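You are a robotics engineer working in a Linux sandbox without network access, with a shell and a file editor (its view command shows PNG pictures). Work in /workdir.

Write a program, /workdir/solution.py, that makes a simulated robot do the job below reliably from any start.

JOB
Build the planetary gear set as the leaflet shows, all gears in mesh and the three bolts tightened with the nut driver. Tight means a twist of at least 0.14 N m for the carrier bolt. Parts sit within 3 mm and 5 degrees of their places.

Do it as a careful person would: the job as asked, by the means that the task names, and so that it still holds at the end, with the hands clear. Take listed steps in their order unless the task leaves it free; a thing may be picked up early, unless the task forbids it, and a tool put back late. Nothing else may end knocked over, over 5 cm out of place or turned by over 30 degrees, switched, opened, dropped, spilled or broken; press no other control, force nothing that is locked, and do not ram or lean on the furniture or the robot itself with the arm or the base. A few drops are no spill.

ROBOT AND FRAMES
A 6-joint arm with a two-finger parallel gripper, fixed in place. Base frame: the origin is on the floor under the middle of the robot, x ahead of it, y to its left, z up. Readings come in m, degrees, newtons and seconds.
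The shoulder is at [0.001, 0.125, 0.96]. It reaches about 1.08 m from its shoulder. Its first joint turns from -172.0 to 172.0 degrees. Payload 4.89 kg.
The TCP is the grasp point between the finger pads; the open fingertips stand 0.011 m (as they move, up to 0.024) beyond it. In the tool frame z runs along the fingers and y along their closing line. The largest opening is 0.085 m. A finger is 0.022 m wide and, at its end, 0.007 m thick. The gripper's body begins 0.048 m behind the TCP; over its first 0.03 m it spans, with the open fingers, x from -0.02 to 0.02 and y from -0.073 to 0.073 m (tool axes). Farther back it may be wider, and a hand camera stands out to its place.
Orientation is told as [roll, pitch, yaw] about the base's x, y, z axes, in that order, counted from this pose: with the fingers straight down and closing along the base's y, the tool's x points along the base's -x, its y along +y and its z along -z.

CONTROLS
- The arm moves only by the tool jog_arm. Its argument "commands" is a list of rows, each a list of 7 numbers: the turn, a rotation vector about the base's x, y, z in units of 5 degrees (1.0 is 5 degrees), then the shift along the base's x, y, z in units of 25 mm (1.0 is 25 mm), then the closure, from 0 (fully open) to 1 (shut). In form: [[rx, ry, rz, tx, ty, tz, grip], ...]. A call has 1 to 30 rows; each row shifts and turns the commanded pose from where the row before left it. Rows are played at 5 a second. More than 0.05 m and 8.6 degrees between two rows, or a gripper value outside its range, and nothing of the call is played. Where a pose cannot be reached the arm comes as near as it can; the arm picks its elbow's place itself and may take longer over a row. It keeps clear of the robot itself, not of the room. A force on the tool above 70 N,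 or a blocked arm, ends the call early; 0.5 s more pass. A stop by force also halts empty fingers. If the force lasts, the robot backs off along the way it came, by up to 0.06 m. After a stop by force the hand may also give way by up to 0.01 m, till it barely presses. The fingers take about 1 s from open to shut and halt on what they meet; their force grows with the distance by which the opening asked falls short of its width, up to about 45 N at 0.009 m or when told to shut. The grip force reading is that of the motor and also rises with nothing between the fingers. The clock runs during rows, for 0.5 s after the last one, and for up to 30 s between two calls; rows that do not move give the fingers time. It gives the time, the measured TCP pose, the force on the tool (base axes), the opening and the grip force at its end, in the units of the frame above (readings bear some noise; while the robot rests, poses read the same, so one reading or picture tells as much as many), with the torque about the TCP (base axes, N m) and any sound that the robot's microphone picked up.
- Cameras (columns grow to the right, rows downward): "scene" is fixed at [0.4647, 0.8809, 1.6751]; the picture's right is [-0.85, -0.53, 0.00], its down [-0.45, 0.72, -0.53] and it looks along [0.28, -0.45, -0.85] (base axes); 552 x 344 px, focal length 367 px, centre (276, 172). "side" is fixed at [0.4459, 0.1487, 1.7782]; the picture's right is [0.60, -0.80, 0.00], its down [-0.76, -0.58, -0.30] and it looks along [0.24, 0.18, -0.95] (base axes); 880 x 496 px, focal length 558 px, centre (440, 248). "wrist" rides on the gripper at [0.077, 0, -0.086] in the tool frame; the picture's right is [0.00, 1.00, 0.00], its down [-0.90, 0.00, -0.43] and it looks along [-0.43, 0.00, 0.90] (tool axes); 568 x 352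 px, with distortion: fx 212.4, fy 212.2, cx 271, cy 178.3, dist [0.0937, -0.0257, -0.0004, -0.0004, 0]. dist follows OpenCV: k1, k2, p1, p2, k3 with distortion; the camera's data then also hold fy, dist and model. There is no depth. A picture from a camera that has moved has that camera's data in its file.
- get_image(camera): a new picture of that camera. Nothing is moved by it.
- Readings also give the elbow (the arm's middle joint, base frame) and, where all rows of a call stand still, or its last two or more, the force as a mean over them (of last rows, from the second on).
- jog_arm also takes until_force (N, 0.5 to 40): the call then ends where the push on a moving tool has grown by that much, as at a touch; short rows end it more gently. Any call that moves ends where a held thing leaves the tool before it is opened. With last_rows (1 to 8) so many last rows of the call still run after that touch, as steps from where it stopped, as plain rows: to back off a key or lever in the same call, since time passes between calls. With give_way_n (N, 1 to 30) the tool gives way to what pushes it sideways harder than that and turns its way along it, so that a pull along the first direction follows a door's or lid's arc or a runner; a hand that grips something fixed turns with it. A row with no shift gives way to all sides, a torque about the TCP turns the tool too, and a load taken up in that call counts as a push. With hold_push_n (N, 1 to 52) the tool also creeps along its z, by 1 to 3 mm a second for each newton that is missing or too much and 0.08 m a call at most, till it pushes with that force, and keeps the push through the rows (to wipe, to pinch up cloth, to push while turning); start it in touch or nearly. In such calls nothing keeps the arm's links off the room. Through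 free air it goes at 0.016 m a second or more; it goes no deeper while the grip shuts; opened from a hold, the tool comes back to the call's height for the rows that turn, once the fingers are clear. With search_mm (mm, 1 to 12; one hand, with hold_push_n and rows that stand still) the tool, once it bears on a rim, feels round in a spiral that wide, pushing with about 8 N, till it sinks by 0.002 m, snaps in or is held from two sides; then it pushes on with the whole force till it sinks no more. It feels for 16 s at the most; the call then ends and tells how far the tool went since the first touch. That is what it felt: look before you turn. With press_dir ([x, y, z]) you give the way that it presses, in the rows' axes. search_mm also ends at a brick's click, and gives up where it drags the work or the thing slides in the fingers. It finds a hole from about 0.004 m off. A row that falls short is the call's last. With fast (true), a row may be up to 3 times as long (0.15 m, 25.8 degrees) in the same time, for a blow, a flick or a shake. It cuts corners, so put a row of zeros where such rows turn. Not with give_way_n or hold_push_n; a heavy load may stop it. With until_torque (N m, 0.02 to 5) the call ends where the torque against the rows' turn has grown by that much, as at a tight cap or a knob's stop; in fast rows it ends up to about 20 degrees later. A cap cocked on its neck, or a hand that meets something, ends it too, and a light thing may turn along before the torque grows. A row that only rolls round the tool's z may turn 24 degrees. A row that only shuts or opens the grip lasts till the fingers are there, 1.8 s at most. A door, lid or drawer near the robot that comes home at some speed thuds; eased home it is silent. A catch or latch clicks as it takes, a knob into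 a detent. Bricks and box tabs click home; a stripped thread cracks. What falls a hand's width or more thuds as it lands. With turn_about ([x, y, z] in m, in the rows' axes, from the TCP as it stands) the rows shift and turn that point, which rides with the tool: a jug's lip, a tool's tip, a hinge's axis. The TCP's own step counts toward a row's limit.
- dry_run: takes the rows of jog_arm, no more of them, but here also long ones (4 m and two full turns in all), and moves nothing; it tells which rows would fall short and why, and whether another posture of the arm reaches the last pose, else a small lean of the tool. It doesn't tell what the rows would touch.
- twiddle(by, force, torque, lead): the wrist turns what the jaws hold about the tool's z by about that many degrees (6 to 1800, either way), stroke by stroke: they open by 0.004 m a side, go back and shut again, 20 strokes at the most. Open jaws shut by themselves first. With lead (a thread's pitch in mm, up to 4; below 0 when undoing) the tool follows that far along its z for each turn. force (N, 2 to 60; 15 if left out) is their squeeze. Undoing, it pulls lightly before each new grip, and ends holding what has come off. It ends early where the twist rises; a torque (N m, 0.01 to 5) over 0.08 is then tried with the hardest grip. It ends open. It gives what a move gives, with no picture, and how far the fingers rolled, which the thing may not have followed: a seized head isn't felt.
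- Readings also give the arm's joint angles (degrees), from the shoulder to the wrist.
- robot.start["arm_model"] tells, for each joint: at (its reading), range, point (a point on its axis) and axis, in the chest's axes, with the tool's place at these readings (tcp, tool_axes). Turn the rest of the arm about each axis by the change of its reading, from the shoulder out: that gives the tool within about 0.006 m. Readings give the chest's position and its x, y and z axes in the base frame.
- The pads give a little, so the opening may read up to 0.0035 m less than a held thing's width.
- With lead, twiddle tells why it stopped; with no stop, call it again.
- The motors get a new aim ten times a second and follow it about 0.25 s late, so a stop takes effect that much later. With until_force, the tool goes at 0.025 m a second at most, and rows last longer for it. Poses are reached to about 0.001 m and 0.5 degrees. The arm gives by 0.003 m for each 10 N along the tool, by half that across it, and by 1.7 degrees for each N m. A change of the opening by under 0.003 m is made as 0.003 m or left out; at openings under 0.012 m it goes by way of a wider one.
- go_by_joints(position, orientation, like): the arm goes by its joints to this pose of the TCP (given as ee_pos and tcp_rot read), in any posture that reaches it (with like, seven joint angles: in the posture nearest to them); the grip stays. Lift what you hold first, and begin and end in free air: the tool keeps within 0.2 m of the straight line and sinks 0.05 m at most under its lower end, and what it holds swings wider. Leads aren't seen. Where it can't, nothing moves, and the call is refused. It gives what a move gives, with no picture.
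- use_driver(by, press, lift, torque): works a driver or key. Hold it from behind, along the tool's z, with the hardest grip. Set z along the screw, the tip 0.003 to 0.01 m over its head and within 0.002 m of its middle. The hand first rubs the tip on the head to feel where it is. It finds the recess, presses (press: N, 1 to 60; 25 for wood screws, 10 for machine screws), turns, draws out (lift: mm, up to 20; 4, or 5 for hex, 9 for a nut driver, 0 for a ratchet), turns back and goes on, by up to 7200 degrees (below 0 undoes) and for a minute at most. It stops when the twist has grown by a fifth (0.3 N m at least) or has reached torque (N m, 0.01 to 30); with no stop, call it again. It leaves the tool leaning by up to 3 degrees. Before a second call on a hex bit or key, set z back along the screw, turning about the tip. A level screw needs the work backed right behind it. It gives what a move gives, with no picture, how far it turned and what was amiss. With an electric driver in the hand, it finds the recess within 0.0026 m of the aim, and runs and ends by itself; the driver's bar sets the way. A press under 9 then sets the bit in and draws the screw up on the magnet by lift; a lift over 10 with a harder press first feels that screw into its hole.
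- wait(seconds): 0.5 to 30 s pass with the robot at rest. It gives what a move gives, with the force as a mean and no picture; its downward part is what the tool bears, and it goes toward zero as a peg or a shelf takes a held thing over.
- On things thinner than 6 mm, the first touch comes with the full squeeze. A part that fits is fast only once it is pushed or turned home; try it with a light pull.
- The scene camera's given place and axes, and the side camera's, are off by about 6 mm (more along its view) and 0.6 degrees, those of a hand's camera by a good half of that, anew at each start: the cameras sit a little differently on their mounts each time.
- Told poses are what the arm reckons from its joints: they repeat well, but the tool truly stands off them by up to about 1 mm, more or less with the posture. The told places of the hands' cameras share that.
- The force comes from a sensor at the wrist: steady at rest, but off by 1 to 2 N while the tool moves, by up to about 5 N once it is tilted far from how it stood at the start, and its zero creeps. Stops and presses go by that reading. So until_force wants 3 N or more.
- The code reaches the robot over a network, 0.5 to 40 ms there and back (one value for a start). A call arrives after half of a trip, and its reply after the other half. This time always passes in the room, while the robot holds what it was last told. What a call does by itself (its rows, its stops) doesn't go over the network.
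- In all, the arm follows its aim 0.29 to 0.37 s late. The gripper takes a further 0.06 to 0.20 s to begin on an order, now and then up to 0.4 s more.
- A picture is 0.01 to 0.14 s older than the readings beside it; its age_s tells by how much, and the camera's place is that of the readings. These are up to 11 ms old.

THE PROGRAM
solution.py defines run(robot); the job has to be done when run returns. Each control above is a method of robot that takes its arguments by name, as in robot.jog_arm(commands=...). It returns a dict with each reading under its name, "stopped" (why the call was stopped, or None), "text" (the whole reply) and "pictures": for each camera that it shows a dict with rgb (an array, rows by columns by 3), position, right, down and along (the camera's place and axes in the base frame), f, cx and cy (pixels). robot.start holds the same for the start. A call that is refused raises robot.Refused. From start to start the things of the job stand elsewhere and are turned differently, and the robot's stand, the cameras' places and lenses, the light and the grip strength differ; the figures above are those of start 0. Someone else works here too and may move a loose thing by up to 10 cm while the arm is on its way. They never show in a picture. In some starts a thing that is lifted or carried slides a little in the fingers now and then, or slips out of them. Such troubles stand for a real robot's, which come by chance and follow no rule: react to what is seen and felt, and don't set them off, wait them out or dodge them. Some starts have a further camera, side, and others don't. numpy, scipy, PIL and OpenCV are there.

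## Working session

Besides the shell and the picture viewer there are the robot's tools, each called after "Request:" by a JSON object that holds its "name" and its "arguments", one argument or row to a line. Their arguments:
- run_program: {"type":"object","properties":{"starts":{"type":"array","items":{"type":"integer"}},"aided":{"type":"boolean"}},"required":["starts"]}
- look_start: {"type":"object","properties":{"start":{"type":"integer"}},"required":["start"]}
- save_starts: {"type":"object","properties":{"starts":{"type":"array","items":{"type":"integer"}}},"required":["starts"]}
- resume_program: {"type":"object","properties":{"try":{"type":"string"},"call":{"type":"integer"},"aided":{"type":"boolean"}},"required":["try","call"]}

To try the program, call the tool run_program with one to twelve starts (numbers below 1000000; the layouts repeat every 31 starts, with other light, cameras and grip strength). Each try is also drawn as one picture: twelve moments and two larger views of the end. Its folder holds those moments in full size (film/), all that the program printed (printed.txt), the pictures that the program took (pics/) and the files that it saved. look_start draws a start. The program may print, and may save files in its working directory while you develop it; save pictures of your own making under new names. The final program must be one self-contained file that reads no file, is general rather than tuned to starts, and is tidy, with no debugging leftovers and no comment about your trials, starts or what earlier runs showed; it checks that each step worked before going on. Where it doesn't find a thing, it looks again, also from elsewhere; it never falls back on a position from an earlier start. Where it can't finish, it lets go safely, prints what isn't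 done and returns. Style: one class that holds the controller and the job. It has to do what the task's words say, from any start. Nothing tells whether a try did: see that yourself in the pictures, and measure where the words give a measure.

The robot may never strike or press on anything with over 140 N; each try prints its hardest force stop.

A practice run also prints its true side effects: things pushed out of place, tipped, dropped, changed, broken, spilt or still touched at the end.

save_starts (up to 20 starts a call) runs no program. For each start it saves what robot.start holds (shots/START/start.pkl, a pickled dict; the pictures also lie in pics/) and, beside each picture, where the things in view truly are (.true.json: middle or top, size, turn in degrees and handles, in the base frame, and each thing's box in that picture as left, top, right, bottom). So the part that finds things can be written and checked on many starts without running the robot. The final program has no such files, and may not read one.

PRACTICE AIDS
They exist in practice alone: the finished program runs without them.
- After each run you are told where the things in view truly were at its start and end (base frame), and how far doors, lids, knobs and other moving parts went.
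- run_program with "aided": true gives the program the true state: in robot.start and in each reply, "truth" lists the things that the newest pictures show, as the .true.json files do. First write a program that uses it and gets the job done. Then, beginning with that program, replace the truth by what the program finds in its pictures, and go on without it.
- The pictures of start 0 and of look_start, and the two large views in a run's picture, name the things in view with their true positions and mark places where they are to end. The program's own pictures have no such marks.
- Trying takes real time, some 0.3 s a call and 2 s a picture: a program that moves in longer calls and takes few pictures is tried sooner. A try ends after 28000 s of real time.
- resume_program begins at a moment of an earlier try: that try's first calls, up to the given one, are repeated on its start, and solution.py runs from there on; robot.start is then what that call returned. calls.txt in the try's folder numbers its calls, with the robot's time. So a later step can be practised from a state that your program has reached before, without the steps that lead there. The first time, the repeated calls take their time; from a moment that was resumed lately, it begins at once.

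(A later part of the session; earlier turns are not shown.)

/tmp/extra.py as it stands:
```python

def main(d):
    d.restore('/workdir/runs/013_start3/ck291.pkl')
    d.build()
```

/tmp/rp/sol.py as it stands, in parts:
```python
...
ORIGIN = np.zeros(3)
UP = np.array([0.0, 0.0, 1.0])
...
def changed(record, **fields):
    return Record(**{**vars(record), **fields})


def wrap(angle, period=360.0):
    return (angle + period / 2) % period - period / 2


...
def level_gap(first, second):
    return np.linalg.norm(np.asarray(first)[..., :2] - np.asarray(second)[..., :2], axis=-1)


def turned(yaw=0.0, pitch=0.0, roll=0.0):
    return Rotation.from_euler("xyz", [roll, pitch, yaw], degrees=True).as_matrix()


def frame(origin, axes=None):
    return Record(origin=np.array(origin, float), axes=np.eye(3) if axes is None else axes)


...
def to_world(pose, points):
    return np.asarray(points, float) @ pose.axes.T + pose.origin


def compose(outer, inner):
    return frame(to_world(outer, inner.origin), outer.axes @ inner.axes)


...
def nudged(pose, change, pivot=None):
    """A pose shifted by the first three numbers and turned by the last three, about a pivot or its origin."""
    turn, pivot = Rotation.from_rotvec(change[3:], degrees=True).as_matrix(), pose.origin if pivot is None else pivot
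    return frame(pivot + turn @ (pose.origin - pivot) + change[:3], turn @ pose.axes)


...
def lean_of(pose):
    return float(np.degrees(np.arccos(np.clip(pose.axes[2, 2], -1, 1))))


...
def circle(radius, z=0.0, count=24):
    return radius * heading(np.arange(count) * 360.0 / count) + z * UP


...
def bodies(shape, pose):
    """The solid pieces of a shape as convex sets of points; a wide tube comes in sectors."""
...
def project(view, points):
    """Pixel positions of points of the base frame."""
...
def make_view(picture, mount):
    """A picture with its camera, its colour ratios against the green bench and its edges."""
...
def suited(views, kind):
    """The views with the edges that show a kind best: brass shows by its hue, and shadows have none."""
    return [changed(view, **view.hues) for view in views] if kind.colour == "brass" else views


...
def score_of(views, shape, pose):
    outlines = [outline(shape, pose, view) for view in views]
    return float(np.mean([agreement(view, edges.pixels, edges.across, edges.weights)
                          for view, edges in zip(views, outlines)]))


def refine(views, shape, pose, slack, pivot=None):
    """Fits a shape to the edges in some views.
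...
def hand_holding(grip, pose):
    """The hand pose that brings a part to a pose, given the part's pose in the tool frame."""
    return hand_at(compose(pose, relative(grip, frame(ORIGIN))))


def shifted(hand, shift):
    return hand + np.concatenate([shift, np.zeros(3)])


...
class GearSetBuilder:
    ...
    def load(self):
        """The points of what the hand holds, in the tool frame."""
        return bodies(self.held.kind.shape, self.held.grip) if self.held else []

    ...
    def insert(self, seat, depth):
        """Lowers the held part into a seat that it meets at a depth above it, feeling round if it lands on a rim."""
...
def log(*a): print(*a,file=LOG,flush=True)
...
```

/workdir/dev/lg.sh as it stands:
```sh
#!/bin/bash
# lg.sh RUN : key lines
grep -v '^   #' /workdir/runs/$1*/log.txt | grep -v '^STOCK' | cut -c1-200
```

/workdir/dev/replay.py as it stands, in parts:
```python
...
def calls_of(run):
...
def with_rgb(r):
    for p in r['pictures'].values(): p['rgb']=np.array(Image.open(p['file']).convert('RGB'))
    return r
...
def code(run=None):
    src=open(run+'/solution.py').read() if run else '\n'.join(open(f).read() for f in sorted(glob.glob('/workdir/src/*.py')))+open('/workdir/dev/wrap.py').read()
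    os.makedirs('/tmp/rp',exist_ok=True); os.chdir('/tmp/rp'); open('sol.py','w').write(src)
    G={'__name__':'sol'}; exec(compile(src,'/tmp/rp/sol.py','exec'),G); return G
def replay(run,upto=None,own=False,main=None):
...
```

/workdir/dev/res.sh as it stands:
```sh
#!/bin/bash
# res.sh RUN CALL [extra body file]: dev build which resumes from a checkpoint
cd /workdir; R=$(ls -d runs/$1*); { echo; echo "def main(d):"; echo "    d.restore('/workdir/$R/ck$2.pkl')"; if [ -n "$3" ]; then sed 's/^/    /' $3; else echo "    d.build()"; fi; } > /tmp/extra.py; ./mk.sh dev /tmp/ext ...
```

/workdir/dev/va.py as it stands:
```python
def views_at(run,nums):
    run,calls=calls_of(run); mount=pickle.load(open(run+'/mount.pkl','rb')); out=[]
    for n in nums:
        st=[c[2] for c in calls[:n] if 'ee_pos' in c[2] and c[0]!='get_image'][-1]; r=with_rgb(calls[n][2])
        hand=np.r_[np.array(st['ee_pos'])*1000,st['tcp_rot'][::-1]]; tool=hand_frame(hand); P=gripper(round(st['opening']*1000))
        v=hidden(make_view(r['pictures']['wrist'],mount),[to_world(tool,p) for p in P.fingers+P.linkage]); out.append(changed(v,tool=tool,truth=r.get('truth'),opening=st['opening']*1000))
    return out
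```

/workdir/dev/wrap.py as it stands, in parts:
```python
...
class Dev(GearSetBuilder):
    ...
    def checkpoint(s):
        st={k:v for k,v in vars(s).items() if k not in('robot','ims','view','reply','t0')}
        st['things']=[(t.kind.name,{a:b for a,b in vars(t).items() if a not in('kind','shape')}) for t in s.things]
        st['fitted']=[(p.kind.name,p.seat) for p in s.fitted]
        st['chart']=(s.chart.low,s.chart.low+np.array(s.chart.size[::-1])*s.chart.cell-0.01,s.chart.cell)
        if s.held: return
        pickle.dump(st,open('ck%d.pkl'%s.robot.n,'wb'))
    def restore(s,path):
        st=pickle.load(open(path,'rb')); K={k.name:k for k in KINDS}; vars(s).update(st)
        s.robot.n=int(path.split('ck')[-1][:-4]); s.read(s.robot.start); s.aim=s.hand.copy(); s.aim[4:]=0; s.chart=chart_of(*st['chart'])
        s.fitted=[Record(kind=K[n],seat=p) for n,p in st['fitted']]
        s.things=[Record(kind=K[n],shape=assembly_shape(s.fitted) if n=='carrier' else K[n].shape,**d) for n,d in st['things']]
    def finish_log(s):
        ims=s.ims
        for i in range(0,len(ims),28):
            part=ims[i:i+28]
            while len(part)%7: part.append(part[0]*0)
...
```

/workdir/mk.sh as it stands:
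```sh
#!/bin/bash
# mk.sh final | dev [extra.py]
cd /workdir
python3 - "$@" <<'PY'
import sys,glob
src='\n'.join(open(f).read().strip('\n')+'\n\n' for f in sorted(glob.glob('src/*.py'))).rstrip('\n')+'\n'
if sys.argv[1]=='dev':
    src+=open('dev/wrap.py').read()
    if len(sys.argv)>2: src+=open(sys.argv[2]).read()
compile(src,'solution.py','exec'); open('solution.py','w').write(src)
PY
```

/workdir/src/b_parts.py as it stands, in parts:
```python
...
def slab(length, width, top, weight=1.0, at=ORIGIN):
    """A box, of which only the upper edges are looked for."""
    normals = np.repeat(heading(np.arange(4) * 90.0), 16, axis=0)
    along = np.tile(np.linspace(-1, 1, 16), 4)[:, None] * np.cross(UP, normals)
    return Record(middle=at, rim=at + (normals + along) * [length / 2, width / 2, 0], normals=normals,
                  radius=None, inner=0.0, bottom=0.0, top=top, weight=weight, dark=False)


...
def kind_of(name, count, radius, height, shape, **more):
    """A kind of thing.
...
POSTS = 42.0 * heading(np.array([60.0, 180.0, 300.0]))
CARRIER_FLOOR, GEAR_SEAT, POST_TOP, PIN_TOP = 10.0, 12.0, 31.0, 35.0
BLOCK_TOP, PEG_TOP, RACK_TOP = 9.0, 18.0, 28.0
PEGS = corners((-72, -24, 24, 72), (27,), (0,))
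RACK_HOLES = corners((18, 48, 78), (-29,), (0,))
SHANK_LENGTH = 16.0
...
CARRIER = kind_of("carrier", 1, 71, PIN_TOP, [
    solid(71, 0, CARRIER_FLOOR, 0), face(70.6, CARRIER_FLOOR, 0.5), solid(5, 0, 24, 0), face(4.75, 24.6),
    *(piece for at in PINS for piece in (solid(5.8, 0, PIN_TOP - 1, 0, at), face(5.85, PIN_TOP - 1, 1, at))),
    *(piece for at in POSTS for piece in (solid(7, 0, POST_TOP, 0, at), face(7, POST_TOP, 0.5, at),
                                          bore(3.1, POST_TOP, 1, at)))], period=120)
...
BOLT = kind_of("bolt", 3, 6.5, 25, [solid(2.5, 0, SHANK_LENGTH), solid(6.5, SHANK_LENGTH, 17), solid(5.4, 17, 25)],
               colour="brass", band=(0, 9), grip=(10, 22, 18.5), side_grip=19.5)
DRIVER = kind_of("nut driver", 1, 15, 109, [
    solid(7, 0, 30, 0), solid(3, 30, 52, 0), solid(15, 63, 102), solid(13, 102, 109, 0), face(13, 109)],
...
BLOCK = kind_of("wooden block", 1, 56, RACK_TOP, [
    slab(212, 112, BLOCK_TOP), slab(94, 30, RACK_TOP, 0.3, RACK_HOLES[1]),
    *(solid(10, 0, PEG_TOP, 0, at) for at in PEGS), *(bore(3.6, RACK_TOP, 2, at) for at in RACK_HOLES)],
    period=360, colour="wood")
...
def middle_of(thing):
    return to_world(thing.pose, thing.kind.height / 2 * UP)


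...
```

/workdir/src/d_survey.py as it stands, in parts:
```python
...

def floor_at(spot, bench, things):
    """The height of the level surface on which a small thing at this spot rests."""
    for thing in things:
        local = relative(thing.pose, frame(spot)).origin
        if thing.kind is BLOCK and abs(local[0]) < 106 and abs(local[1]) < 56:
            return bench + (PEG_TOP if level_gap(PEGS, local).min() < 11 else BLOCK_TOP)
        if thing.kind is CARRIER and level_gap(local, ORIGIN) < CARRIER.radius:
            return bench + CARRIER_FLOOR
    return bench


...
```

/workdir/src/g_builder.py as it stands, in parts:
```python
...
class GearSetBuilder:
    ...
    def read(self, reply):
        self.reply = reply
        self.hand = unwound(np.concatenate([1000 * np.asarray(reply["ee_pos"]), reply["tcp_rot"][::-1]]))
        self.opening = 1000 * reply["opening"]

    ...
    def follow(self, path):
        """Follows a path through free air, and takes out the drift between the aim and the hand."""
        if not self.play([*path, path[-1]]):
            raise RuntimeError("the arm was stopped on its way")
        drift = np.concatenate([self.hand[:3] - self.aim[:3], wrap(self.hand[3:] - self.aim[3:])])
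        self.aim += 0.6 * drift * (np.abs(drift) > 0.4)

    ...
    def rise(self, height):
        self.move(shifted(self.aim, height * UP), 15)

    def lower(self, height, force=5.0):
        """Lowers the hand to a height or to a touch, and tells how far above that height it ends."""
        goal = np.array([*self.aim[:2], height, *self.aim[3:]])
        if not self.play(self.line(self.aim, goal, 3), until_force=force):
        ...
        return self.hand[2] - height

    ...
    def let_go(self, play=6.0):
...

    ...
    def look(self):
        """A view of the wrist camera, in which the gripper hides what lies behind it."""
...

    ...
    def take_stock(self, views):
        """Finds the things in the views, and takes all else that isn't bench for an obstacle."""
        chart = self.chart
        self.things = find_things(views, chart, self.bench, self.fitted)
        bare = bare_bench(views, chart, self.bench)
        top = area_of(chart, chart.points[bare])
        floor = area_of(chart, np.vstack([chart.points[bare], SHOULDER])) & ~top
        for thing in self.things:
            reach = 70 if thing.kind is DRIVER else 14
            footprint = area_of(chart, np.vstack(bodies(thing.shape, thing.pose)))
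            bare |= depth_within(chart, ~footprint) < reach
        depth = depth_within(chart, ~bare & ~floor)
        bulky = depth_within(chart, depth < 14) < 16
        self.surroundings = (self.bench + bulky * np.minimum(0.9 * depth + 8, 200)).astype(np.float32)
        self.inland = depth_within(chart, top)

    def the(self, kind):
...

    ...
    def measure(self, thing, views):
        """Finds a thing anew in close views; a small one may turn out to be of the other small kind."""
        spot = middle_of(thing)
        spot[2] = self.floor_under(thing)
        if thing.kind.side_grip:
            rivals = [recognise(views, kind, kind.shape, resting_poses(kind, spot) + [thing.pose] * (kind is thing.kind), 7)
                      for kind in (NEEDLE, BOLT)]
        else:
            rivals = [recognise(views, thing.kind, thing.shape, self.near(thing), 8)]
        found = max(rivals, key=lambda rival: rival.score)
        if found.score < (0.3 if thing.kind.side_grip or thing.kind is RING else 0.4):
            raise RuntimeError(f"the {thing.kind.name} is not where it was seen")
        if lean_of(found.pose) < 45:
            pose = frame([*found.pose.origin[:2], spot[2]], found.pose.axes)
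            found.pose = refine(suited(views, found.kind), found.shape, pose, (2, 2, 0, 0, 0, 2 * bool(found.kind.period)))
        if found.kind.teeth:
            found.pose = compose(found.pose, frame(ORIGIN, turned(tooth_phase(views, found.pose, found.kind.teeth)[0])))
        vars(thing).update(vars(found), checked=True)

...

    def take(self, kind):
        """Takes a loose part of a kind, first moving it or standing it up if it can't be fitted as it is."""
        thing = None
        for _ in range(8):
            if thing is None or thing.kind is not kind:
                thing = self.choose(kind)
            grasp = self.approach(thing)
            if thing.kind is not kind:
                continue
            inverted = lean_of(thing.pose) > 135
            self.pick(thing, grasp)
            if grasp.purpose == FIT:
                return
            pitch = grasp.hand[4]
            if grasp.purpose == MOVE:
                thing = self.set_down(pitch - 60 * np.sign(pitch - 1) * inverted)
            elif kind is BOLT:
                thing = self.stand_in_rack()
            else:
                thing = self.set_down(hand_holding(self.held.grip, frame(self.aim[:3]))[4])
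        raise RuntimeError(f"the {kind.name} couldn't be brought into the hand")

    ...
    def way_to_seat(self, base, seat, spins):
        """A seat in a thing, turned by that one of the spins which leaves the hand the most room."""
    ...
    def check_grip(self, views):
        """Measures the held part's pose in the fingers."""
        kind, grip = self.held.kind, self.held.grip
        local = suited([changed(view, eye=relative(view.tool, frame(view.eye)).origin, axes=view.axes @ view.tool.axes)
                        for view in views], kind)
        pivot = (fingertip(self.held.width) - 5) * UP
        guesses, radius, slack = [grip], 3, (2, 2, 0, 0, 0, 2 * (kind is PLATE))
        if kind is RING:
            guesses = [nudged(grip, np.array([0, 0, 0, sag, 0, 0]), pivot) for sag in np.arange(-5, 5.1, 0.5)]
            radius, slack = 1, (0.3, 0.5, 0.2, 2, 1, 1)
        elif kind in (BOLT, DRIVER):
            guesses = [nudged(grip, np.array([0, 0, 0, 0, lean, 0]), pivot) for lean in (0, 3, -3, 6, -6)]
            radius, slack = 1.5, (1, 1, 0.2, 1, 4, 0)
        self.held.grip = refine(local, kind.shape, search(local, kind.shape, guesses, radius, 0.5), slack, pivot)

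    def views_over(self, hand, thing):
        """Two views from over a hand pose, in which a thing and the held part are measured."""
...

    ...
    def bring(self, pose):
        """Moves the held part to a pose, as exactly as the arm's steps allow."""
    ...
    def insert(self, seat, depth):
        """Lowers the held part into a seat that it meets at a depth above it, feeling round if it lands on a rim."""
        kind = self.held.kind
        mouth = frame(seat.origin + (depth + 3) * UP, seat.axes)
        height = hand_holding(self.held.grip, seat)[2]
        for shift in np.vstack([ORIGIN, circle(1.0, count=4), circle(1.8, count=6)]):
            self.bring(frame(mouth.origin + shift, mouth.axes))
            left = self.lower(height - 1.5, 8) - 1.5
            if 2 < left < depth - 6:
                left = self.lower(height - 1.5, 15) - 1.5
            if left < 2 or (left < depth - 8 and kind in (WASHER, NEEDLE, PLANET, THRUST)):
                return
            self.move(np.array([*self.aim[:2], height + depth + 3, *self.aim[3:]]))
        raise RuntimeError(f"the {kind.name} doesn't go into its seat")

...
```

View /workdir/runs/014_start3/sheet0.png

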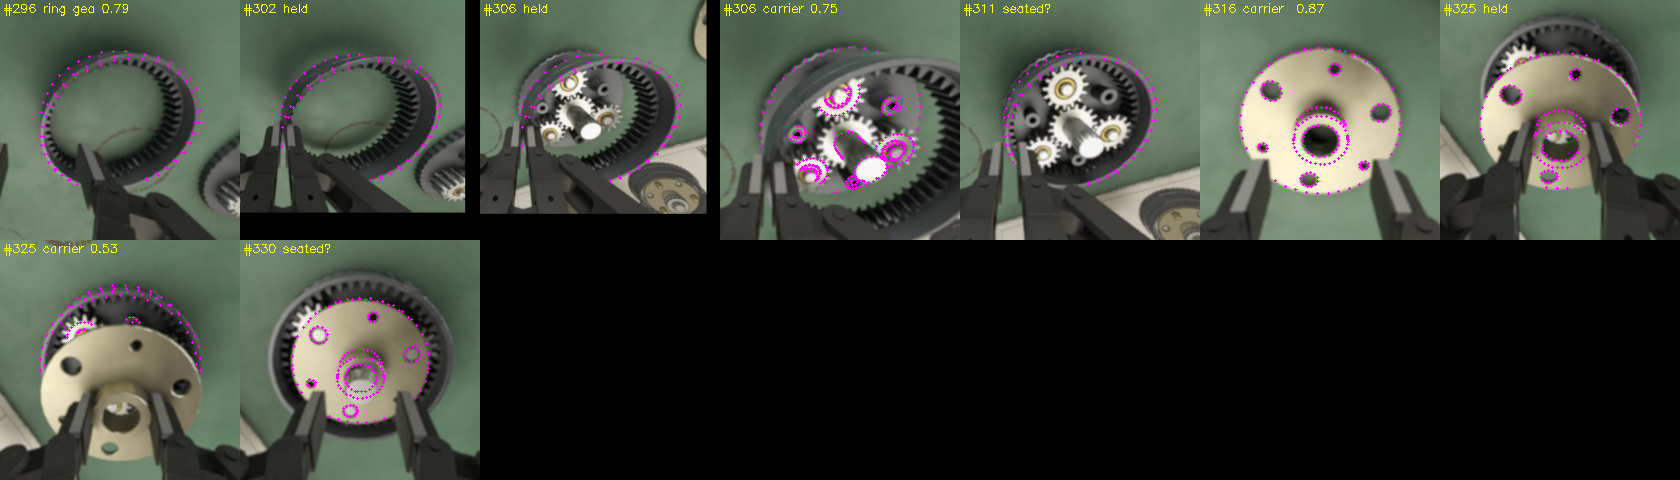

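```bash
cd /workdir; cat > /tmp/t.py <<'E'
import sys; sys.path.insert(0,'/workdir/dev')
from replay import *
G=code(); globals().update(G)
run,calls=calls_of('012'); r=with_rgb(calls[0][2]); ims=[]
for c in r['pictures']:
    if c=='wrist': continue
    v=make_view(r['pictures'][c],np.zeros(6)); im=r['pictures'][c]['rgb'][:,:,::-1].copy(); k=900/im.shape[1]; im=cv2.resize(im,None,fx=k,fy=k)
    for (x1,z1),col in (((1112,1005),(0,0,255)),((1140,900),(255,0,0))):
        P=np.array([[920,120,740],[920,540,740],[x1,540,z1],[x1,120,z1]],float)
        cv2.polylines(im,[(project(v,P)*k).round().astype(np.int32)],True,col,1)
    ims.append(im[:500])
cv2.imwrite('/tmp/a.png',np.hstack(ims))
E
python3 /tmp/t.py
```

```text
(no output)
```

View /tmp/a.png

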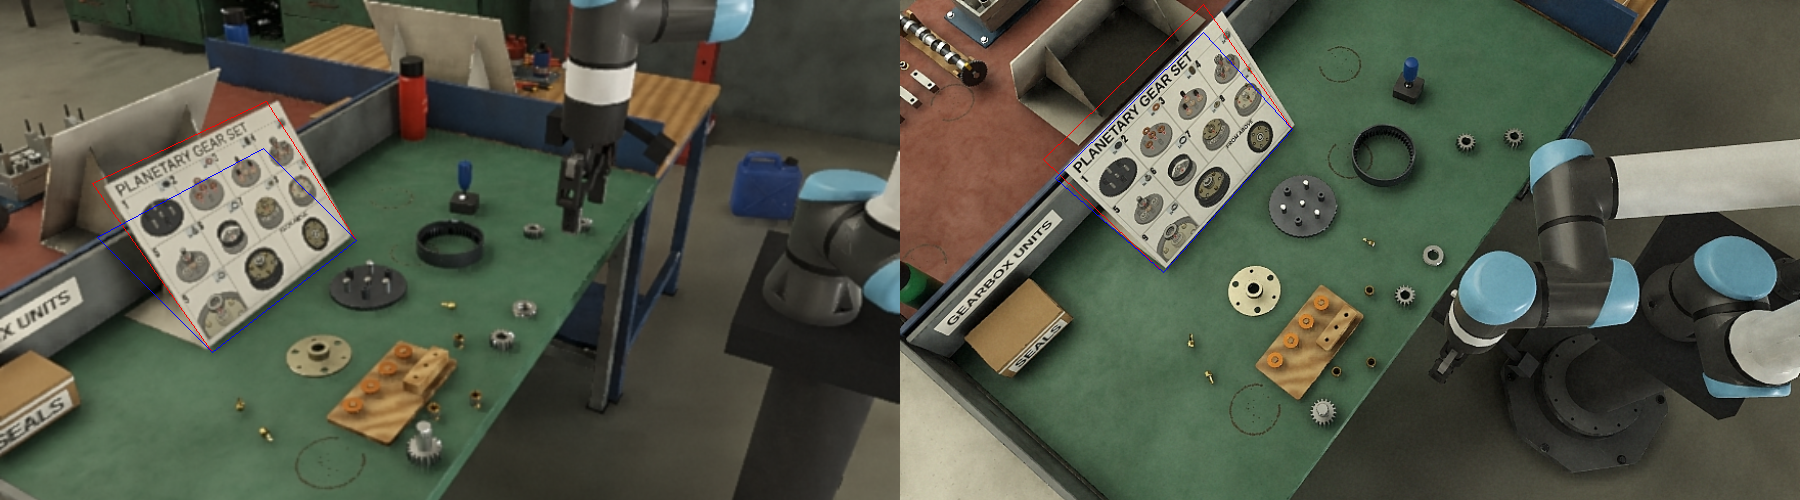

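```bash
cd /workdir
python3 - <<'E'
p='src/b_parts.py'; s=open(p).read()
s=s.replace("BLOCK_TOP, PEG_TOP, RACK_TOP = 9.0, 18.0, 28.0","BLOCK_TOP, PEG_TOP, RACK_TOP = 9.0, 18.0, 29.0")
s=s.replace("slab(212, 112, BLOCK_TOP)","slab(210, 110, BLOCK_TOP)")
s=s.replace('''DRIVER = kind_of(''','''BOLT_HEAD = BOLT.shape[1:]
DRIVER = kind_of(''')
open(p,'w').write(s)
p='src/d_survey.py'; s=open(p).read()
s=s.replace('''        if thing.kind is BLOCK and abs(local[0]) < 106 and abs(local[1]) < 56:
''','''        if thing.kind is BLOCK and level_gap(RACK_HOLES, local).min() < 7:
            return bench + RACK_TOP - SHANK_LENGTH
        if thing.kind is BLOCK and abs(local[0]) < 105 and abs(local[1]) < 55:
''')
open(p,'w').write(s)
p='src/g_builder.py'; s=open(p).read()
s=s.replace("bulky * np.minimum(0.9 * depth + 8, 200)","bulky * np.interp(depth, [0, 20, 150], [8, 88, 270])")
s=s.replace('''        if thing.kind.side_grip:
            rivals = [recognise''','''        if thing.kind.side_grip and thing.shape is not BOLT_HEAD:
            rivals = [recognise''')
s=s.replace('''    def take(self, kind):''','''    def stand_in_rack(self):
        """Stands the held bolt in a free hole of the block's rack."""
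        block, depth = self.the(BLOCK), 8
        self.check_grip([self.look()])
        taken = [middle_of(thing) for thing in self.things if thing is not block]
        hole = max(RACK_HOLES, key=lambda hole: min(level_gap(taken, to_world(block.pose, hole)).min(), 40))
        goal = self.way_to_seat(block, frame(hole + (RACK_TOP - depth) * UP), np.arange(0, 360, 10))
        self.views_over(shifted(hand_holding(self.held.grip, compose(block.pose, goal)), 30 * UP), block)
        self.insert(compose(block.pose, goal), depth)
        self.let_go(8)
        pose = compose(block.pose, frame(hole + (RACK_TOP - SHANK_LENGTH) * UP, goal.axes))
        self.things.append(Record(kind=BOLT, shape=BOLT_HEAD, pose=pose, score=1, checked=True))
        self.rise(35)
        return self.things[-1]

    def take(self, kind):''')
s=s.replace('''        for shift in np.vstack([ORIGIN, circle(1.0, count=4), circle(1.8, count=6)]):
            self.bring(frame(mouth.origin + shift, mouth.axes))''','''        step = 1.5 if kind is BOLT else 1.0
        for shift in step * np.vstack([ORIGIN, circle(1.0, count=4)[[0, 2, 1, 3]], circle(1.8, count=6)]):
            self.bring(frame(mouth.origin + turned(self.aim[3]) @ shift, mouth.axes))''')
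open(p,'w').write(s)
E
cat > /tmp/body.py <<'E'
d.take(BOLT)
carrier=d.the(CARRIER)
goal=d.way_to_seat(carrier,frame(POSTS[0]+31*UP),np.arange(0,360,10))
d.views_over(shifted(hand_holding(d.held.grip,compose(carrier.pose,goal)),35*UP),carrier)
seat=compose(carrier.pose,goal)
d.bring(frame(seat.origin+8*UP,seat.axes))
h=hand_holding(d.held.grip,seat)[2]
log('left',d.lower(h-11,5)-11)
d.look()
E
dev/res.sh 014 330 /tmp/body.py
```

```text
runs/014_start3
```

Request:
{"name": "resume_program", "arguments": {
  "try": "014_start3",
  "call": 330,
  "aided": true
}}

```text
start 3: the program ran to its end; ended at 599 s after 54 calls; force stops 0; side effects: gs bolt1 is still touched; picture: runs/015_start3/film.png
truly, at the start (base frame, m): planet carrier middle [0.783, 0.262, 0.757], turned 178.0 degrees; bronze thrust washer middle [0.618, 0.552, 0.759], turned -90.0 degrees; bronze thrust washer middle [0.618, 0.504, 0.759], turned -90.0 degrees; bronze thrust washer middle [0.618, 0.456, 0.759], turned -90.0 degrees; bronze thrust washer middle [0.618, 0.408, 0.759], turned -90.0 degrees; needle bearing middle [0.558, 0.329, 0.749], turned -16.0 degrees; planet gear middle [0.593, -0.068, 0.749], turned 86.0 degrees; needle bearing middle [0.511, 0.498, 0.749], turned 105.0 degrees; planet gear middle [0.496, 0.294, 0.749], turned -22.0 degrees; needle bearing middle [0.469, 0.443, 0.749], turned 78.0 degrees; planet gear middle [0.517, -0.142, 0.749], turned 116.0 degrees; sun gear middle [0.484, 0.573, 0.768], turned 33.0 degrees; ring gear middle [0.716, 0.068, 0.756], turned -39.0 degrees; carrier plate middle [0.744, 0.467, 0.75], turned 18.0 degrees; thrust bearing middle [0.5, 0.187, 0.745], turned -69.0 degrees; carrier bolt middle [0.777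, 0.621, 0.747], turned 134.0 degrees
truly, at the end (base frame, m): planet carrier middle [0.782, 0.262, 0.757], turned 177.0 degrees; planet gear middle [0.801, 0.225, 0.761], turned 32.0 degrees; planet gear middle [0.74, 0.264, 0.761], turned -63.0 degrees; planet gear middle [0.804, 0.297, 0.761], turned 128.0 degrees; sun gear middle [0.782, 0.263, 0.78], turned -1.0 degrees; ring gear middle [0.781, 0.262, 0.766], turned -63.0 degrees; carrier plate middle [0.782, 0.262, 0.781], turned 58.0 degrees; thrust bearing middle [0.5, 0.187, 0.745], turned -69.0 degrees; carrier bolt middle [0.777, 0.621, 0.747], turned 134.0 degrees; carrier bolt middle [0.764, 0.3, 0.788], turned 118.0 degrees; carrier bolt middle [0.699, 0.654, 0.747], turned -28.0 degrees; leaflet middle [1.016, 0.33, 0.873], turned -90.0 degrees; parts board middle [0.589, 0.48, 0.754], turned -90.0 degrees; blue nut driver middle [0.773, -0.104, 0.798], turned -78.0 degrees; tool block middle [0.773, -0.104, 0.753], turned -78.0 degrees
```

```bash
cd /workdir; cut -c1-190 runs/015_start3/log.txt
```

```text
   #331 jog 1  t=513 [782.  262.1 844.4] [69.5  0.1  0.3] F [-0.3, 0.6, -1.0] M [-0.08, -0.05, -0.01] op 50.4 0.1    
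   #332 jog 11  t=516 [673.  267.8 819.5] [24.2  0.2  0.1] F [-0.1, 0.3, -0.6] M [-0.03, -0.03, -0.01] op 50.4 0.1    
   #334 jog 7  t=519 [617.9 243.3 809.6] [24.3  0.2  0.1] F [-0.2, 0.2, -0.5] M [-0.03, -0.04, -0.01] op 50.4 0.1    
MEASURE #335 bolt 0.66 [623.87 244.3  747.51] moved [ 5.93  1.18 -4.84] lean 86.4 spin -168.0 TRUE d=[-0.13  0.3   0.51] tilt 90 
PICK #335 bolt move cost 200.3 [606.17 241.21 767.15   9.88   0.     0.  ] 22
   #336 jog 1  t=520 [617.9 243.3 809.6] [24.3  0.2  0.1] F [0.0, 0.4, -0.6] M [-0.05, -0.02, -0.01] op 22.4 0.0    
   #337 jog 3  t=522 [606.6 241.7 809.9] [10.2  0.2  0.1] F [-0.2, 0.4, -0.7] M [-0.05, -0.03, -0.02] op 22.4 0.1    
   #338 jog 15 {'until_force': 5.0} t=525 [606.2 241.5 768. ] [10.3  0.2  0.1] F [0.0, 0.1, -0.7] M [-0.01, -0.01, 0.0] op 22.4 0.1    
   #339 jog 1  t=527 [606.2 241.5 767.9] [10.3  0.2  0.1] F [-0.1, 0.6, -0.8] M [-0.06, -0.03, 0.0] op 10.0 36.9    
   #340 jog 3  t=528 [606.3 241.7 783. ] [10.3  0.2  0.1] F [-0.4, 0.4, -1.1] M [-0.06, -0.07, -0.03] op 10.0 37.1    
   #341 jog 14  t=532 [608.8 232.9 778.9] [84.2  0.2  0.3] F [-0.3, 0.6, -0.9] M [-0.08, -0.04, -0.01] op 10.0 37.0    
   #342 jog 5 {'until_force': 4} t=534 [608.2 232.7 767. ] [84.2  0.2  0.3] F [-0.2, -0.1, -0.7] M [0.02, -0.06, 0.0] op 10.0 37.2 stopped in row 5: FORCE   
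   #343 jog 1  t=535 [608.2 232.7 767. ] [84.2  0.2  0.3] F [-0.4, 0.2, -0.7] M [-0.03, -0.07, -0.01] op 21.6 0.2    
   #344 jog 4  t=536 [608.4 232.6 802.6] [84.2  0.2  0.3] F [-0.5, 0.3, -0.7] M [-0.04, -0.09, -0.01] op 21.6 0.1    
   #345 jog 1  t=538 [608.4 232.6 802.5] [84.2  0.2  0.3] F [-0.4, 0.7, -1.1] M [-0.09, -0.06, -0.01] op 49.7 0.0    
   #346 jog 30  t=545 [600.3 164.9 818.2] [-95.9  60.1   0.4] F [-2.8, 2.0, -3.0] M [0.19, -0.24, -0.38] op 50.1 0.0    
   #348 jog 7  t=547 [607.  224.3 807.9] [-96.5  60.3  -0.4] F [-2.6, 1.2, -2.7] M [0.2, -0.25, -0.35] op 49.7 0.1    
MEASURE #349 bolt 0.60 [611.89 252.12 745.47] moved [ 1.89  2.12 -0.57] lean 88.5 spin -89.9 TRUE d=[-0.11  2.12 -1.53] tilt 90 
PICK #349 bolt raise cost 102.4 [609.26 227.12 762.46 -96.02  60.     0.  ] 22
   #350 jog 1  t=548 [607.  224.3 807.9] [-96.4  60.3  -0.4] F [-2.9, 1.7, -2.4] M [0.14, -0.26, -0.39] op 21.6 0.0    
   #351 jog 2  t=550 [609.3 226.8 808.1] [-96.5  60.3  -0.4] F [-2.9, 1.2, -2.7] M [0.19, -0.26, -0.39] op 21.6 0.1    
   #352 jog 16 {'until_force': 5.0} t=554 [609.6 226.8 763.6] [-96.4  60.3  -0.4] F [-2.8, 1.7, -2.2] M [0.12, -0.22, -0.36] op 21.6 0.0    
   #353 jog 1  t=555 [609.7 226.6 762.6] [-95.9  59.9   0.2] F [-2.9, 1.4, -2.0] M [0.17, -0.27, -0.41] op 11.2 36.5    
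   #354 jog 3  t=556 [608.6 227.  778. ] [-95.9  59.9   0.2] F [-2.9, 2.1, -2.7] M [0.13, -0.25, -0.41] op 11.2 36.3    
GRIP #355 bolt [ 1.86  0.41 41.95] change [-2.14  0.44  0.23] [-0.09 -4.25  0.  ] score 0.73 TRUE d=[ 0.66  0.61 -2.17] tilt 90 
   #356 jog 26  t=562 [596.  490.6 839.6] [ 40.  -24.2  -0.4] F [-1.5, -0.1, -1.5] M [0.04, -0.26, -0.08] op 11.2 36.6    
   #358 jog 6  t=564 [549.9 452.2 830.2] [ 40.  -24.2  -0.4] F [-1.1, 0.2, -1.1] M [-0.01, -0.18, -0.07] op 11.2 36.7    
GRIP #359 bolt [ 1.96 -0.18 41.85] change [ 0.1  -0.59 -0.1 ] [0.39 1.82 0.  ] score 0.64 TRUE d=[ 2.2   2.1  -0.28] tilt 6 
MEASURE #359 wooden block 0.86 [589.96 480.45 754.25] moved [-0.88  0.42  0.29] lean 0.0 spin -89.3 
   #360 jog 2  t=565 [547.8 451.2 810.1] [ 40.7 -25.8   0.4] F [-1.0, 0.3, -1.0] M [-0.01, -0.17, -0.08] op 11.2 37.3    
   #361 jog 2  t=566 [548.7 451.4 810. ] [ 40.7 -25.8   0.4] F [-1.4, -0.2, -0.9] M [0.04, -0.22, -0.07] op 11.2 37.1    
   #362 jog 5 {'until_force': 8} t=568 [548.5 451.5 806.8] [ 40.7 -26.1   0.4] F [-1.2, 0.4, -0.5] M [0.01, -0.28, -0.11] op 11.2 36.9 stopped in row 5: FORCE   
   #363 jog 2  t=569 [548.5 451.4 809.8] [ 40.7 -26.1   0.4] F [-1.6, 0.4, -1.5] M [-0.02, -0.28, -0.13] op 11.2 37.0    
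   #364 jog 2  t=570 [550.1 452.4 810. ] [ 40.7 -26.1   0.4] F [-1.2, 0.1, -1.6] M [0.02, -0.24, -0.1] op 11.2 36.4    
   #365 jog 5 {'until_force': 8} t=572 [550.2 452.5 797.5] [ 40.7 -26.1   0.4] F [-1.5, 0.5, -0.9] M [-0.03, -0.25, -0.1] op 11.2 37.2    
   #366 jog 1  t=573 [550.1 452.5 797.5] [ 40.7 -26.1   0.4] F [-1.6, 0.7, -1.2] M [-0.05, -0.27, -0.13] op 20.0 0.0    
   #367 jog 4  t=574 [550.1 452.4 832.8] [ 40.7 -26.1   0.4] F [-1.6, 0.2, -1.5] M [0.03, -0.28, -0.12] op 20.0 0.0    
   #368 jog 1  t=576 [550.1 452.4 832.8] [ 40.7 -26.1   0.4] F [-1.5, 0.1, -1.2] M [0.03, -0.25, -0.11] op 50.1 0.2    
   #369 jog 8  t=578 [606.9 502.1 850.3] [40.8  0.  -0.2] F [-0.4, 0.4, -0.7] M [-0.05, -0.08, -0.02] op 50.1 0.0    
   #371 jog 7  t=580 [561.  462.1 840.3] [40.8 -0.1 -0.2] F [-0.4, 0.3, -0.7] M [-0.04, -0.09, 0.0] op 50.1 0.1    
MEASURE #372 bolt 0.51 [560.01 462.88 765.25] moved [-1.16  0.75  0.  ] lean 0.0 spin 40.7 TRUE d=[-0.99  0.88 -0.75] tilt 0 
PICK #372 bolt fit cost 0.0 [560.01 462.88 795.28  40.65   0.     0.  ] 22
   #373 jog 1  t=582 [561.  462.1 840.3] [40.8  0.  -0.2] F [-0.3, 0.6, -0.3] M [-0.08, -0.07, -0.01] op 22.0 0.1    
   #374 jog 2  t=583 [560.5 463.  840.3] [40.8  0.  -0.2] F [-0.4, 0.1, -0.4] M [-0.02, -0.08, 0.0] op 22.0 0.0    
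   #375 jog 16 {'until_force': 5.0} t=587 [559.9 462.7 795.4] [40.8  0.  -0.2] F [-0.5, 0.0, -0.3] M [0.01, -0.09, -0.01] op 22.0 0.1    
   #376 jog 1  t=588 [559.9 462.7 795.4] [40.8  0.  -0.2] F [-0.5, 0.1, -0.4] M [-0.01, -0.1, -0.01] op 10.0 37.7    
   #377 jog 3  t=590 [559.8 462.7 810.6] [40.8  0.  -0.2] F [-0.1, 0.8, -1.4] M [-0.1, -0.04, -0.03] op 10.0 37.0    
   #378 jog 18  t=594 [789.2 247.2 858.8] [-62.4   0.2  -0.3] F [-0.4, 0.7, -0.5] M [-0.1, -0.06, -0.03] op 10.0 37.0    
   #380 jog 6  t=596 [761.9 300.2 848.4] [-62.4   0.2  -0.3] F [-0.1, 0.6, -0.3] M [-0.07, -0.03, -0.01] op 10.0 37.2    
GRIP #381 bolt [-0.66 -1.08 42.65] change [-0.46 -1.16 -0.  ] [-0.15 -0.85 -0.  ] score 0.34 TRUE d=[-1.1  -0.73  0.26] tilt 1 
MEASURE #381 carrier 0.73 [782.29 261.9  757.25] moved [ 0.63 -0.47  0.  ] lean 0.0 spin 57.0 TRUE d=[ 0.29 -0.1   0.25] tilt 0 dyaw 0.0
   #382 jog 2  t=598 [764.3 300.4 821.8] [-62.8   1.1  -0.4] F [-0.4, 0.8, 0.0] M [-0.11, -0.08, -0.01] op 10.0 37.2    
   #383 jog 7 {'until_force': 5} t=599 [764.3 300.2 817.7] [-62.8   1.1  -0.4] F [-0.3, 0.6, 0.1] M [-0.15, -0.02, 0.0] op 10.0 37.0 stopped in row 4: FORCE   
left 4.302954899551878
END real 83s cpu 5s
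```

View /workdir/runs/015_start3/sheet0.png

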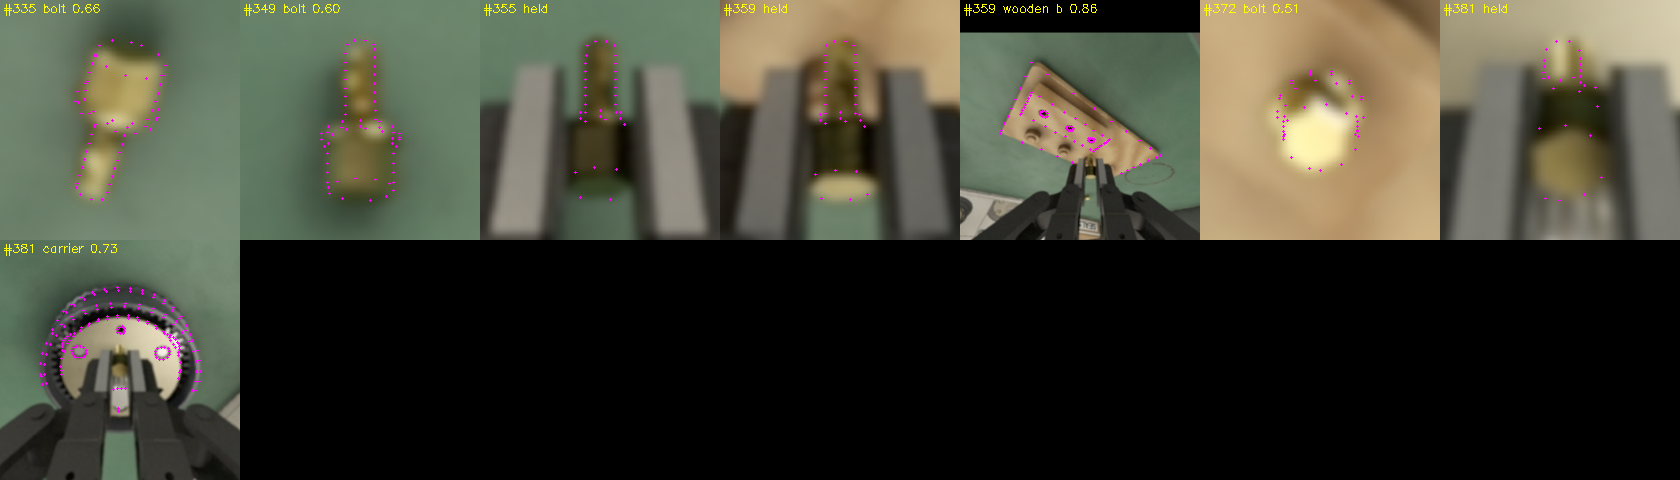

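```bash
cd /workdir; python3 - <<'E'
p='src/g_builder.py'; s=open(p).read()
s=s.replace('''        if lean_of(found.pose) < 45:
            pose = frame([*found.pose.origin[:2], spot[2]], found.pose.axes)
            found.pose = refine(suited(views, found.kind), found.shape, pose, (2, 2, 0, 0, 0, 2 * bool(found.kind.period)))
''','''        found = settled(views, found, spot[2])
''')
s=s.replace('''        elif kind in (BOLT, DRIVER):
            guesses = [nudged(grip, np.array([0, 0, 0, 0, lean, 0]), pivot) for lean in (0, 3, -3, 6, -6)]
            radius, slack = 1.5, (1, 1, 0.2, 1, 4, 0)
''','''        elif kind is DRIVER:
            guesses = [nudged(grip, np.array([0, 0, 0, 0, lean, 0]), pivot) for lean in (0, 2, -2, 4, -4)]
            radius, slack = 1.5, (1, 1, 0.2, 1, 2, 0)
        elif kind is BOLT:
            return
''')
s=s.replace('''        block, depth = self.the(BLOCK), 8
        self.check_grip([self.look()])
''','''        block, depth = self.the(BLOCK), 8
''')
open(p,'w').write(s)
p='src/d_survey.py'; s=open(p).read()
s=s.replace('''def floor_at(''','''def settled(views, thing, floor):
    """A thing that is fitted anew as resting on a floor, unless it lies on its side and is seen to be propped up."""
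    views, lying = suited(views, thing.kind), 45 < lean_of(thing.pose) < 135
    points = np.vstack(bodies(thing.kind.shape, thing.pose))
    foot = points[points[:, 2].argmin()]
    ray = foot - views[-1].eye
    shift = ray * (floor - foot[2]) / ray[2]
    lean = 3 * (lying and thing.kind is BOLT)
    slack = (2, 2, 0, lean, lean, 2 * bool(thing.kind.period or lying))
    pose = refine(views, thing.shape, frame(thing.pose.origin + shift, thing.pose.axes), slack, foot + shift)
    score = score_of(views, thing.shape, pose)
    return thing if lying and score < thing.score - 0.12 else changed(thing, pose=pose, score=score)


def floor_at(''')
open(p,'w').write(s)
p='dev/wrap.py'; s=open(p).read()
s=s.replace("        if s.held: return\n","        st['held']=s.held and (s.held.kind.name,{a:b for a,b in vars(s.held).items() if a!='kind'})\n        st['heads']=[t.shape is BOLT_HEAD for t in s.things]; log('CK',s.robot.n)\n")
s=s.replace("for n,d in st['things']]\n","for n,d in st['things']]\n        if s.held: s.held=Record(kind=K[s.held[0]],**s.held[1]); s.aim=st['aim']\n        for t,h in zip(s.things,st.get('heads',[])):\n            if h: t.shape=BOLT_HEAD\n")
open(p,'w').write(s)
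E
cat > /tmp/body.py <<'E'
d.take(BOLT)
carrier=d.the(CARRIER)
goal=d.way_to_seat(carrier,frame(POSTS[0]+32*UP),np.arange(0,360,10))
d.views_over(shifted(hand_holding(d.held.grip,compose(carrier.pose,goal)),35*UP),carrier)
seat=compose(carrier.pose,goal)
d.insert(seat,4)
h=hand_holding(d.held.grip,seat)[2]
log('tip z',d.lower(h-12,4)-12+32)
d.look(); d.checkpoint()
d.held=None
for i in range(3):
    r=d.robot.twiddle(by=720,lead=0.8); d.read(r); log(r['text']); log('tip z',d.hand[2]-h+32); d.look()
    log([t for t in d.robot.truth if 'bolt' in t['name'] and t['tilt']<40])
E
dev/res.sh 014 330 /tmp/body.py
```

```text
runs/014_start3
```

Request:
{"name": "resume_program", "arguments": {
  "try": "014_start3",
  "call": 330,
  "aided": true
}}

```text
start 3: the program ran to its end; ended at 612 s after 67 calls; force stops 0; side effects: gs bolt1 is still touched; picture: runs/016_start3/film.png
truly, at the start (base frame, m): planet carrier middle [0.783, 0.262, 0.757], turned 178.0 degrees; bronze thrust washer middle [0.618, 0.552, 0.759], turned -90.0 degrees; bronze thrust washer middle [0.618, 0.504, 0.759], turned -90.0 degrees; bronze thrust washer middle [0.618, 0.456, 0.759], turned -90.0 degrees; bronze thrust washer middle [0.618, 0.408, 0.759], turned -90.0 degrees; needle bearing middle [0.558, 0.329, 0.749], turned -16.0 degrees; planet gear middle [0.593, -0.068, 0.749], turned 86.0 degrees; needle bearing middle [0.511, 0.498, 0.749], turned 105.0 degrees; planet gear middle [0.496, 0.294, 0.749], turned -22.0 degrees; needle bearing middle [0.469, 0.443, 0.749], turned 78.0 degrees; planet gear middle [0.517, -0.142, 0.749], turned 116.0 degrees; sun gear middle [0.484, 0.573, 0.768], turned 33.0 degrees; ring gear middle [0.716, 0.068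, 0.756], turned -39.0 degrees; carrier plate middle [0.744, 0.467, 0.75], turned 18.0 degrees; thrust bearing middle [0.5, 0.187, 0.745], turned -69.0 degrees; carrier bolt middle [0.777, 0.621, 0.747], turned 134.0 degrees
truly, at the end (base frame, m): planet carrier middle [0.782, 0.262, 0.757], turned 177.0 degrees; planet gear middle [0.74, 0.264, 0.761], turned -63.0 degrees; planet gear middle [0.804, 0.297, 0.761], turned 128.0 degrees; sun gear middle [0.782, 0.263, 0.78], turned -1.0 degrees; ring gear middle [0.781, 0.262, 0.766], turned -63.0 degrees; carrier plate middle [0.782, 0.262, 0.781], turned 58.0 degrees; thrust bearing middle [0.5, 0.187, 0.745], turned -69.0 degrees; carrier bolt middle [0.777, 0.621, 0.747], turned 134.0 degrees; carrier bolt middle [0.562, 0.458, 0.786], turned -140.0 degrees; carrier bolt middle [0.699, 0.654, 0.747], turned -28.0 degrees; parts board middle [0.589, 0.48, 0.754], turned -90.0 degrees
olution.py", line 1161, in stand_in_rack
    self.insert(compose(block.pose, goal), depth)
    ~~~~~~~~~~~^^^^^^^^^^^^^^^^^^^^^^^^^^^^^^^^^^
  File "solution.py", line 1270, in insert
    raise RuntimeError(f"the {kind.name} doesn't go into its seat")
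RuntimeError: the bolt doesn't go into its seat
```

```bash
cd /workdir; cut -c1-190 runs/016_start3/log.txt | grep -E 'MEAS|PICK|GRIP|until|#35[0-9]' | head -50; python3 - <<'E'
import pickle
C=pickle.load(open('runs/016_start3/calls.pkl','rb'))
for i,(n,k,r) in enumerate(C):
    if n=='get_image': print(330+i,[(t['centre'],t['tilt'],t['yaw'],t['foot_top_z']) for t in r['truth'] if 'bolt' in t['name'] and t['centre'][0]<0.68])
E
```

```text
MEASURE #335 bolt 0.69 [624.59 244.34 745.82] moved [ 6.66  1.22 -6.53] lean 83.5 spin -166.5 TRUE d=[ 0.59  0.34 -1.18] tilt 90 
PICK #335 bolt move cost 200.3 [607.04 240.89 766.38  11.1    0.     0.  ] 22
   #338 jog 15 {'until_force': 5.0} t=525 [607.3 240.7 766.3] [11.1  0.2  0.2] F [-0.1, 0.0, -0.3] M [0.02, -0.04, 0.0] op 22.4 0.0    
   #342 jog 5 {'until_force': 4} t=534 [608.8 231.8 766.3] [84.2  0.2  0.3] F [-0.3, 0.0, -0.5] M [0.0, -0.07, 0.0] op 10.0 36.6 stopped in row 5: FORCE   
MEASURE #349 bolt 0.63 [611.96 250.61 745.41] moved [ 1.96  0.61 -0.42] lean 78.4 spin -92.1 TRUE d=[-0.04  1.61 -1.59] tilt 90 
PICK #349 bolt raise cost 102.4 [609.11 225.56 764.15 -96.5   60.     0.  ] 22
   #350 jog 1  t=548 [607.6 224.4 808.2] [-95.5  60.1   0. ] F [-2.7, 1.5, -2.3] M [0.13, -0.24, -0.36] op 21.6 0.1    
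   #351 jog 2  t=550 [609.  225.4 808.3] [-96.5  60.1   0. ] F [-3.2, 1.2, -2.9] M [0.21, -0.28, -0.43] op 21.6 0.1    
   #352 jog 15 {'until_force': 5.0} t=553 [609.2 225.4 765.3] [-96.5  60.1   0. ] F [-2.6, 1.6, -2.1] M [0.09, -0.22, -0.35] op 21.6 0.0    
   #353 jog 1  t=555 [608.6 224.8 765.1] [-96.5  60.1   0. ] F [-2.8, 1.6, -2.3] M [0.12, -0.23, -0.38] op 10.0 37.0    
   #354 jog 3  t=556 [608.5 225.1 779.6] [-96.5  60.1   0. ] F [-3.1, 1.8, -3.1] M [0.21, -0.27, -0.43] op 10.0 37.0    
   #355 jog 25  t=562 [598.2 492.2 842.6] [ 39.3 -18.1  -0.2] F [-0.8, -0.4, -1.3] M [0.07, -0.17, -0.03] op 10.0 37.2    
   #357 jog 7  t=564 [551.8 453.5 833. ] [ 39.3 -18.1  -0.2] F [-1.2, 0.1, -1.0] M [0.02, -0.19, -0.06] op 10.0 35.8    
GRIP #358 bolt [-0.17 -0.   44.25] change [0. 0. 0.] [0. 0. 0.] score 0.37 TRUE d=[ 0.66  1.25 -1.5 ] tilt 14 
MEASURE #358 wooden block 0.85 [589.97 480.43 754.25] moved [-0.87  0.4   0.29] lean 0.0 spin -89.4 
   #359 jog 2  t=565 [550.5 453.7 814.1] [ 39.8 -18.   -0.2] F [-0.6, 0.2, -0.6] M [-0.03, -0.1, -0.03] op 10.0 36.8    
   #360 jog 5 {'until_force': 8} t=567 [551.2 453.7 808.8] [ 39.8 -18.4  -0.3] F [-0.8, 0.4, -0.2] M [0.02, -0.21, -0.05] op 10.0 36.9 stopped in row 5: FORCE   
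   #364 jog 5 {'until_force': 8} t=572 [552.  454.6 808.2] [ 39.7 -18.2  -0.2] F [-0.7, 0.5, -0.8] M [0.0, -0.23, -0.06] op 10.0 37.1 stopped in row 5: FORCE   
   #367 jog 5 {'until_force': 8} t=576 [549.2 452.8 808.7] [ 39.7 -18.1  -0.2] F [-0.7, 0.6, -0.8] M [-0.04, -0.18, -0.06] op 10.0 36.1 stopped in row 5: FORCE   
   #370 jog 5 {'until_force': 8} t=579 [549.7 454.4 808.5] [ 39.7 -18.1  -0.2] F [-0.5, 0.1, -0.7] M [0.04, -0.16, -0.04] op 10.0 36.9 stopped in row 5: FORCE   
   #373 jog 5 {'until_force': 8} t=583 [551.8 451.9 808.2] [ 39.7 -18.2  -0.2] F [-0.9, 0.5, -0.4] M [-0.01, -0.21, -0.07] op 10.0 37.0 stopped in row 5: FORCE   
   #376 jog 5 {'until_force': 8} t=587 [553.2 455.2 807.9] [ 39.8 -18.5  -0.2] F [-0.6, 0.5, -0.2] M [0.0, -0.17, -0.06] op 10.0 36.8 stopped in row 5: FORCE   
   #380 jog 5 {'until_force': 8} t=592 [550.2 455.5 808.1] [ 39.7 -18.   -0.1] F [-1.1, 0.7, -0.3] M [-0.03, -0.23, -0.06] op 10.0 37.0 stopped in row 5: FORCE   
   #383 jog 5 {'until_force': 8} t=595 [548.5 454.7 808.2] [ 39.7 -18.   -0.1] F [-0.8, 0.6, -0.6] M [-0.03, -0.18, -0.08] op 10.0 36.9 stopped in row 5: FORCE   
   #388 jog 5 {'until_force': 8} t=601 [548.5 451.3 808.1] [ 39.7 -18.   -0.1] F [-0.8, 0.4, -0.3] M [0.0, -0.21, -0.06] op 10.0 36.6 stopped in row 5: FORCE   
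   #391 jog 5 {'until_force': 8} t=605 [550.9 451.3 808.1] [ 39.7 -18.   -0.1] F [-0.8, 0.5, -0.2] M [0.0, -0.2, -0.06] op 10.0 37.1 stopped in row 5: FORCE   
   #396 jog 5 {'until_force': 8} t=611 [554.  451.5 808.3] [ 39.7 -18.   -0.1] F [-0.4, 0.3, -0.3] M [0.02, -0.16, -0.04] op 10.0 37.4 stopped in row 5: FORCE   
333 [([0.624, 0.244, 0.747], 90, -169.0, [0.74, 0.753])]
335 [([0.624, 0.244, 0.747], 90, -169.0, [0.74, 0.753])]
347 [([0.612, 0.249, 0.747], 90, -7.0, [0.739, 0.755])]
349 [([0.612, 0.249, 0.747], 90, -7.0, [0.739, 0.755])]
356 [([0.608, 0.5, 0.815], 14, -140.0, [0.8, 0.829])]
358 [([0.562, 0.461, 0.805], 14, -140.0, [0.791, 0.819])]
```

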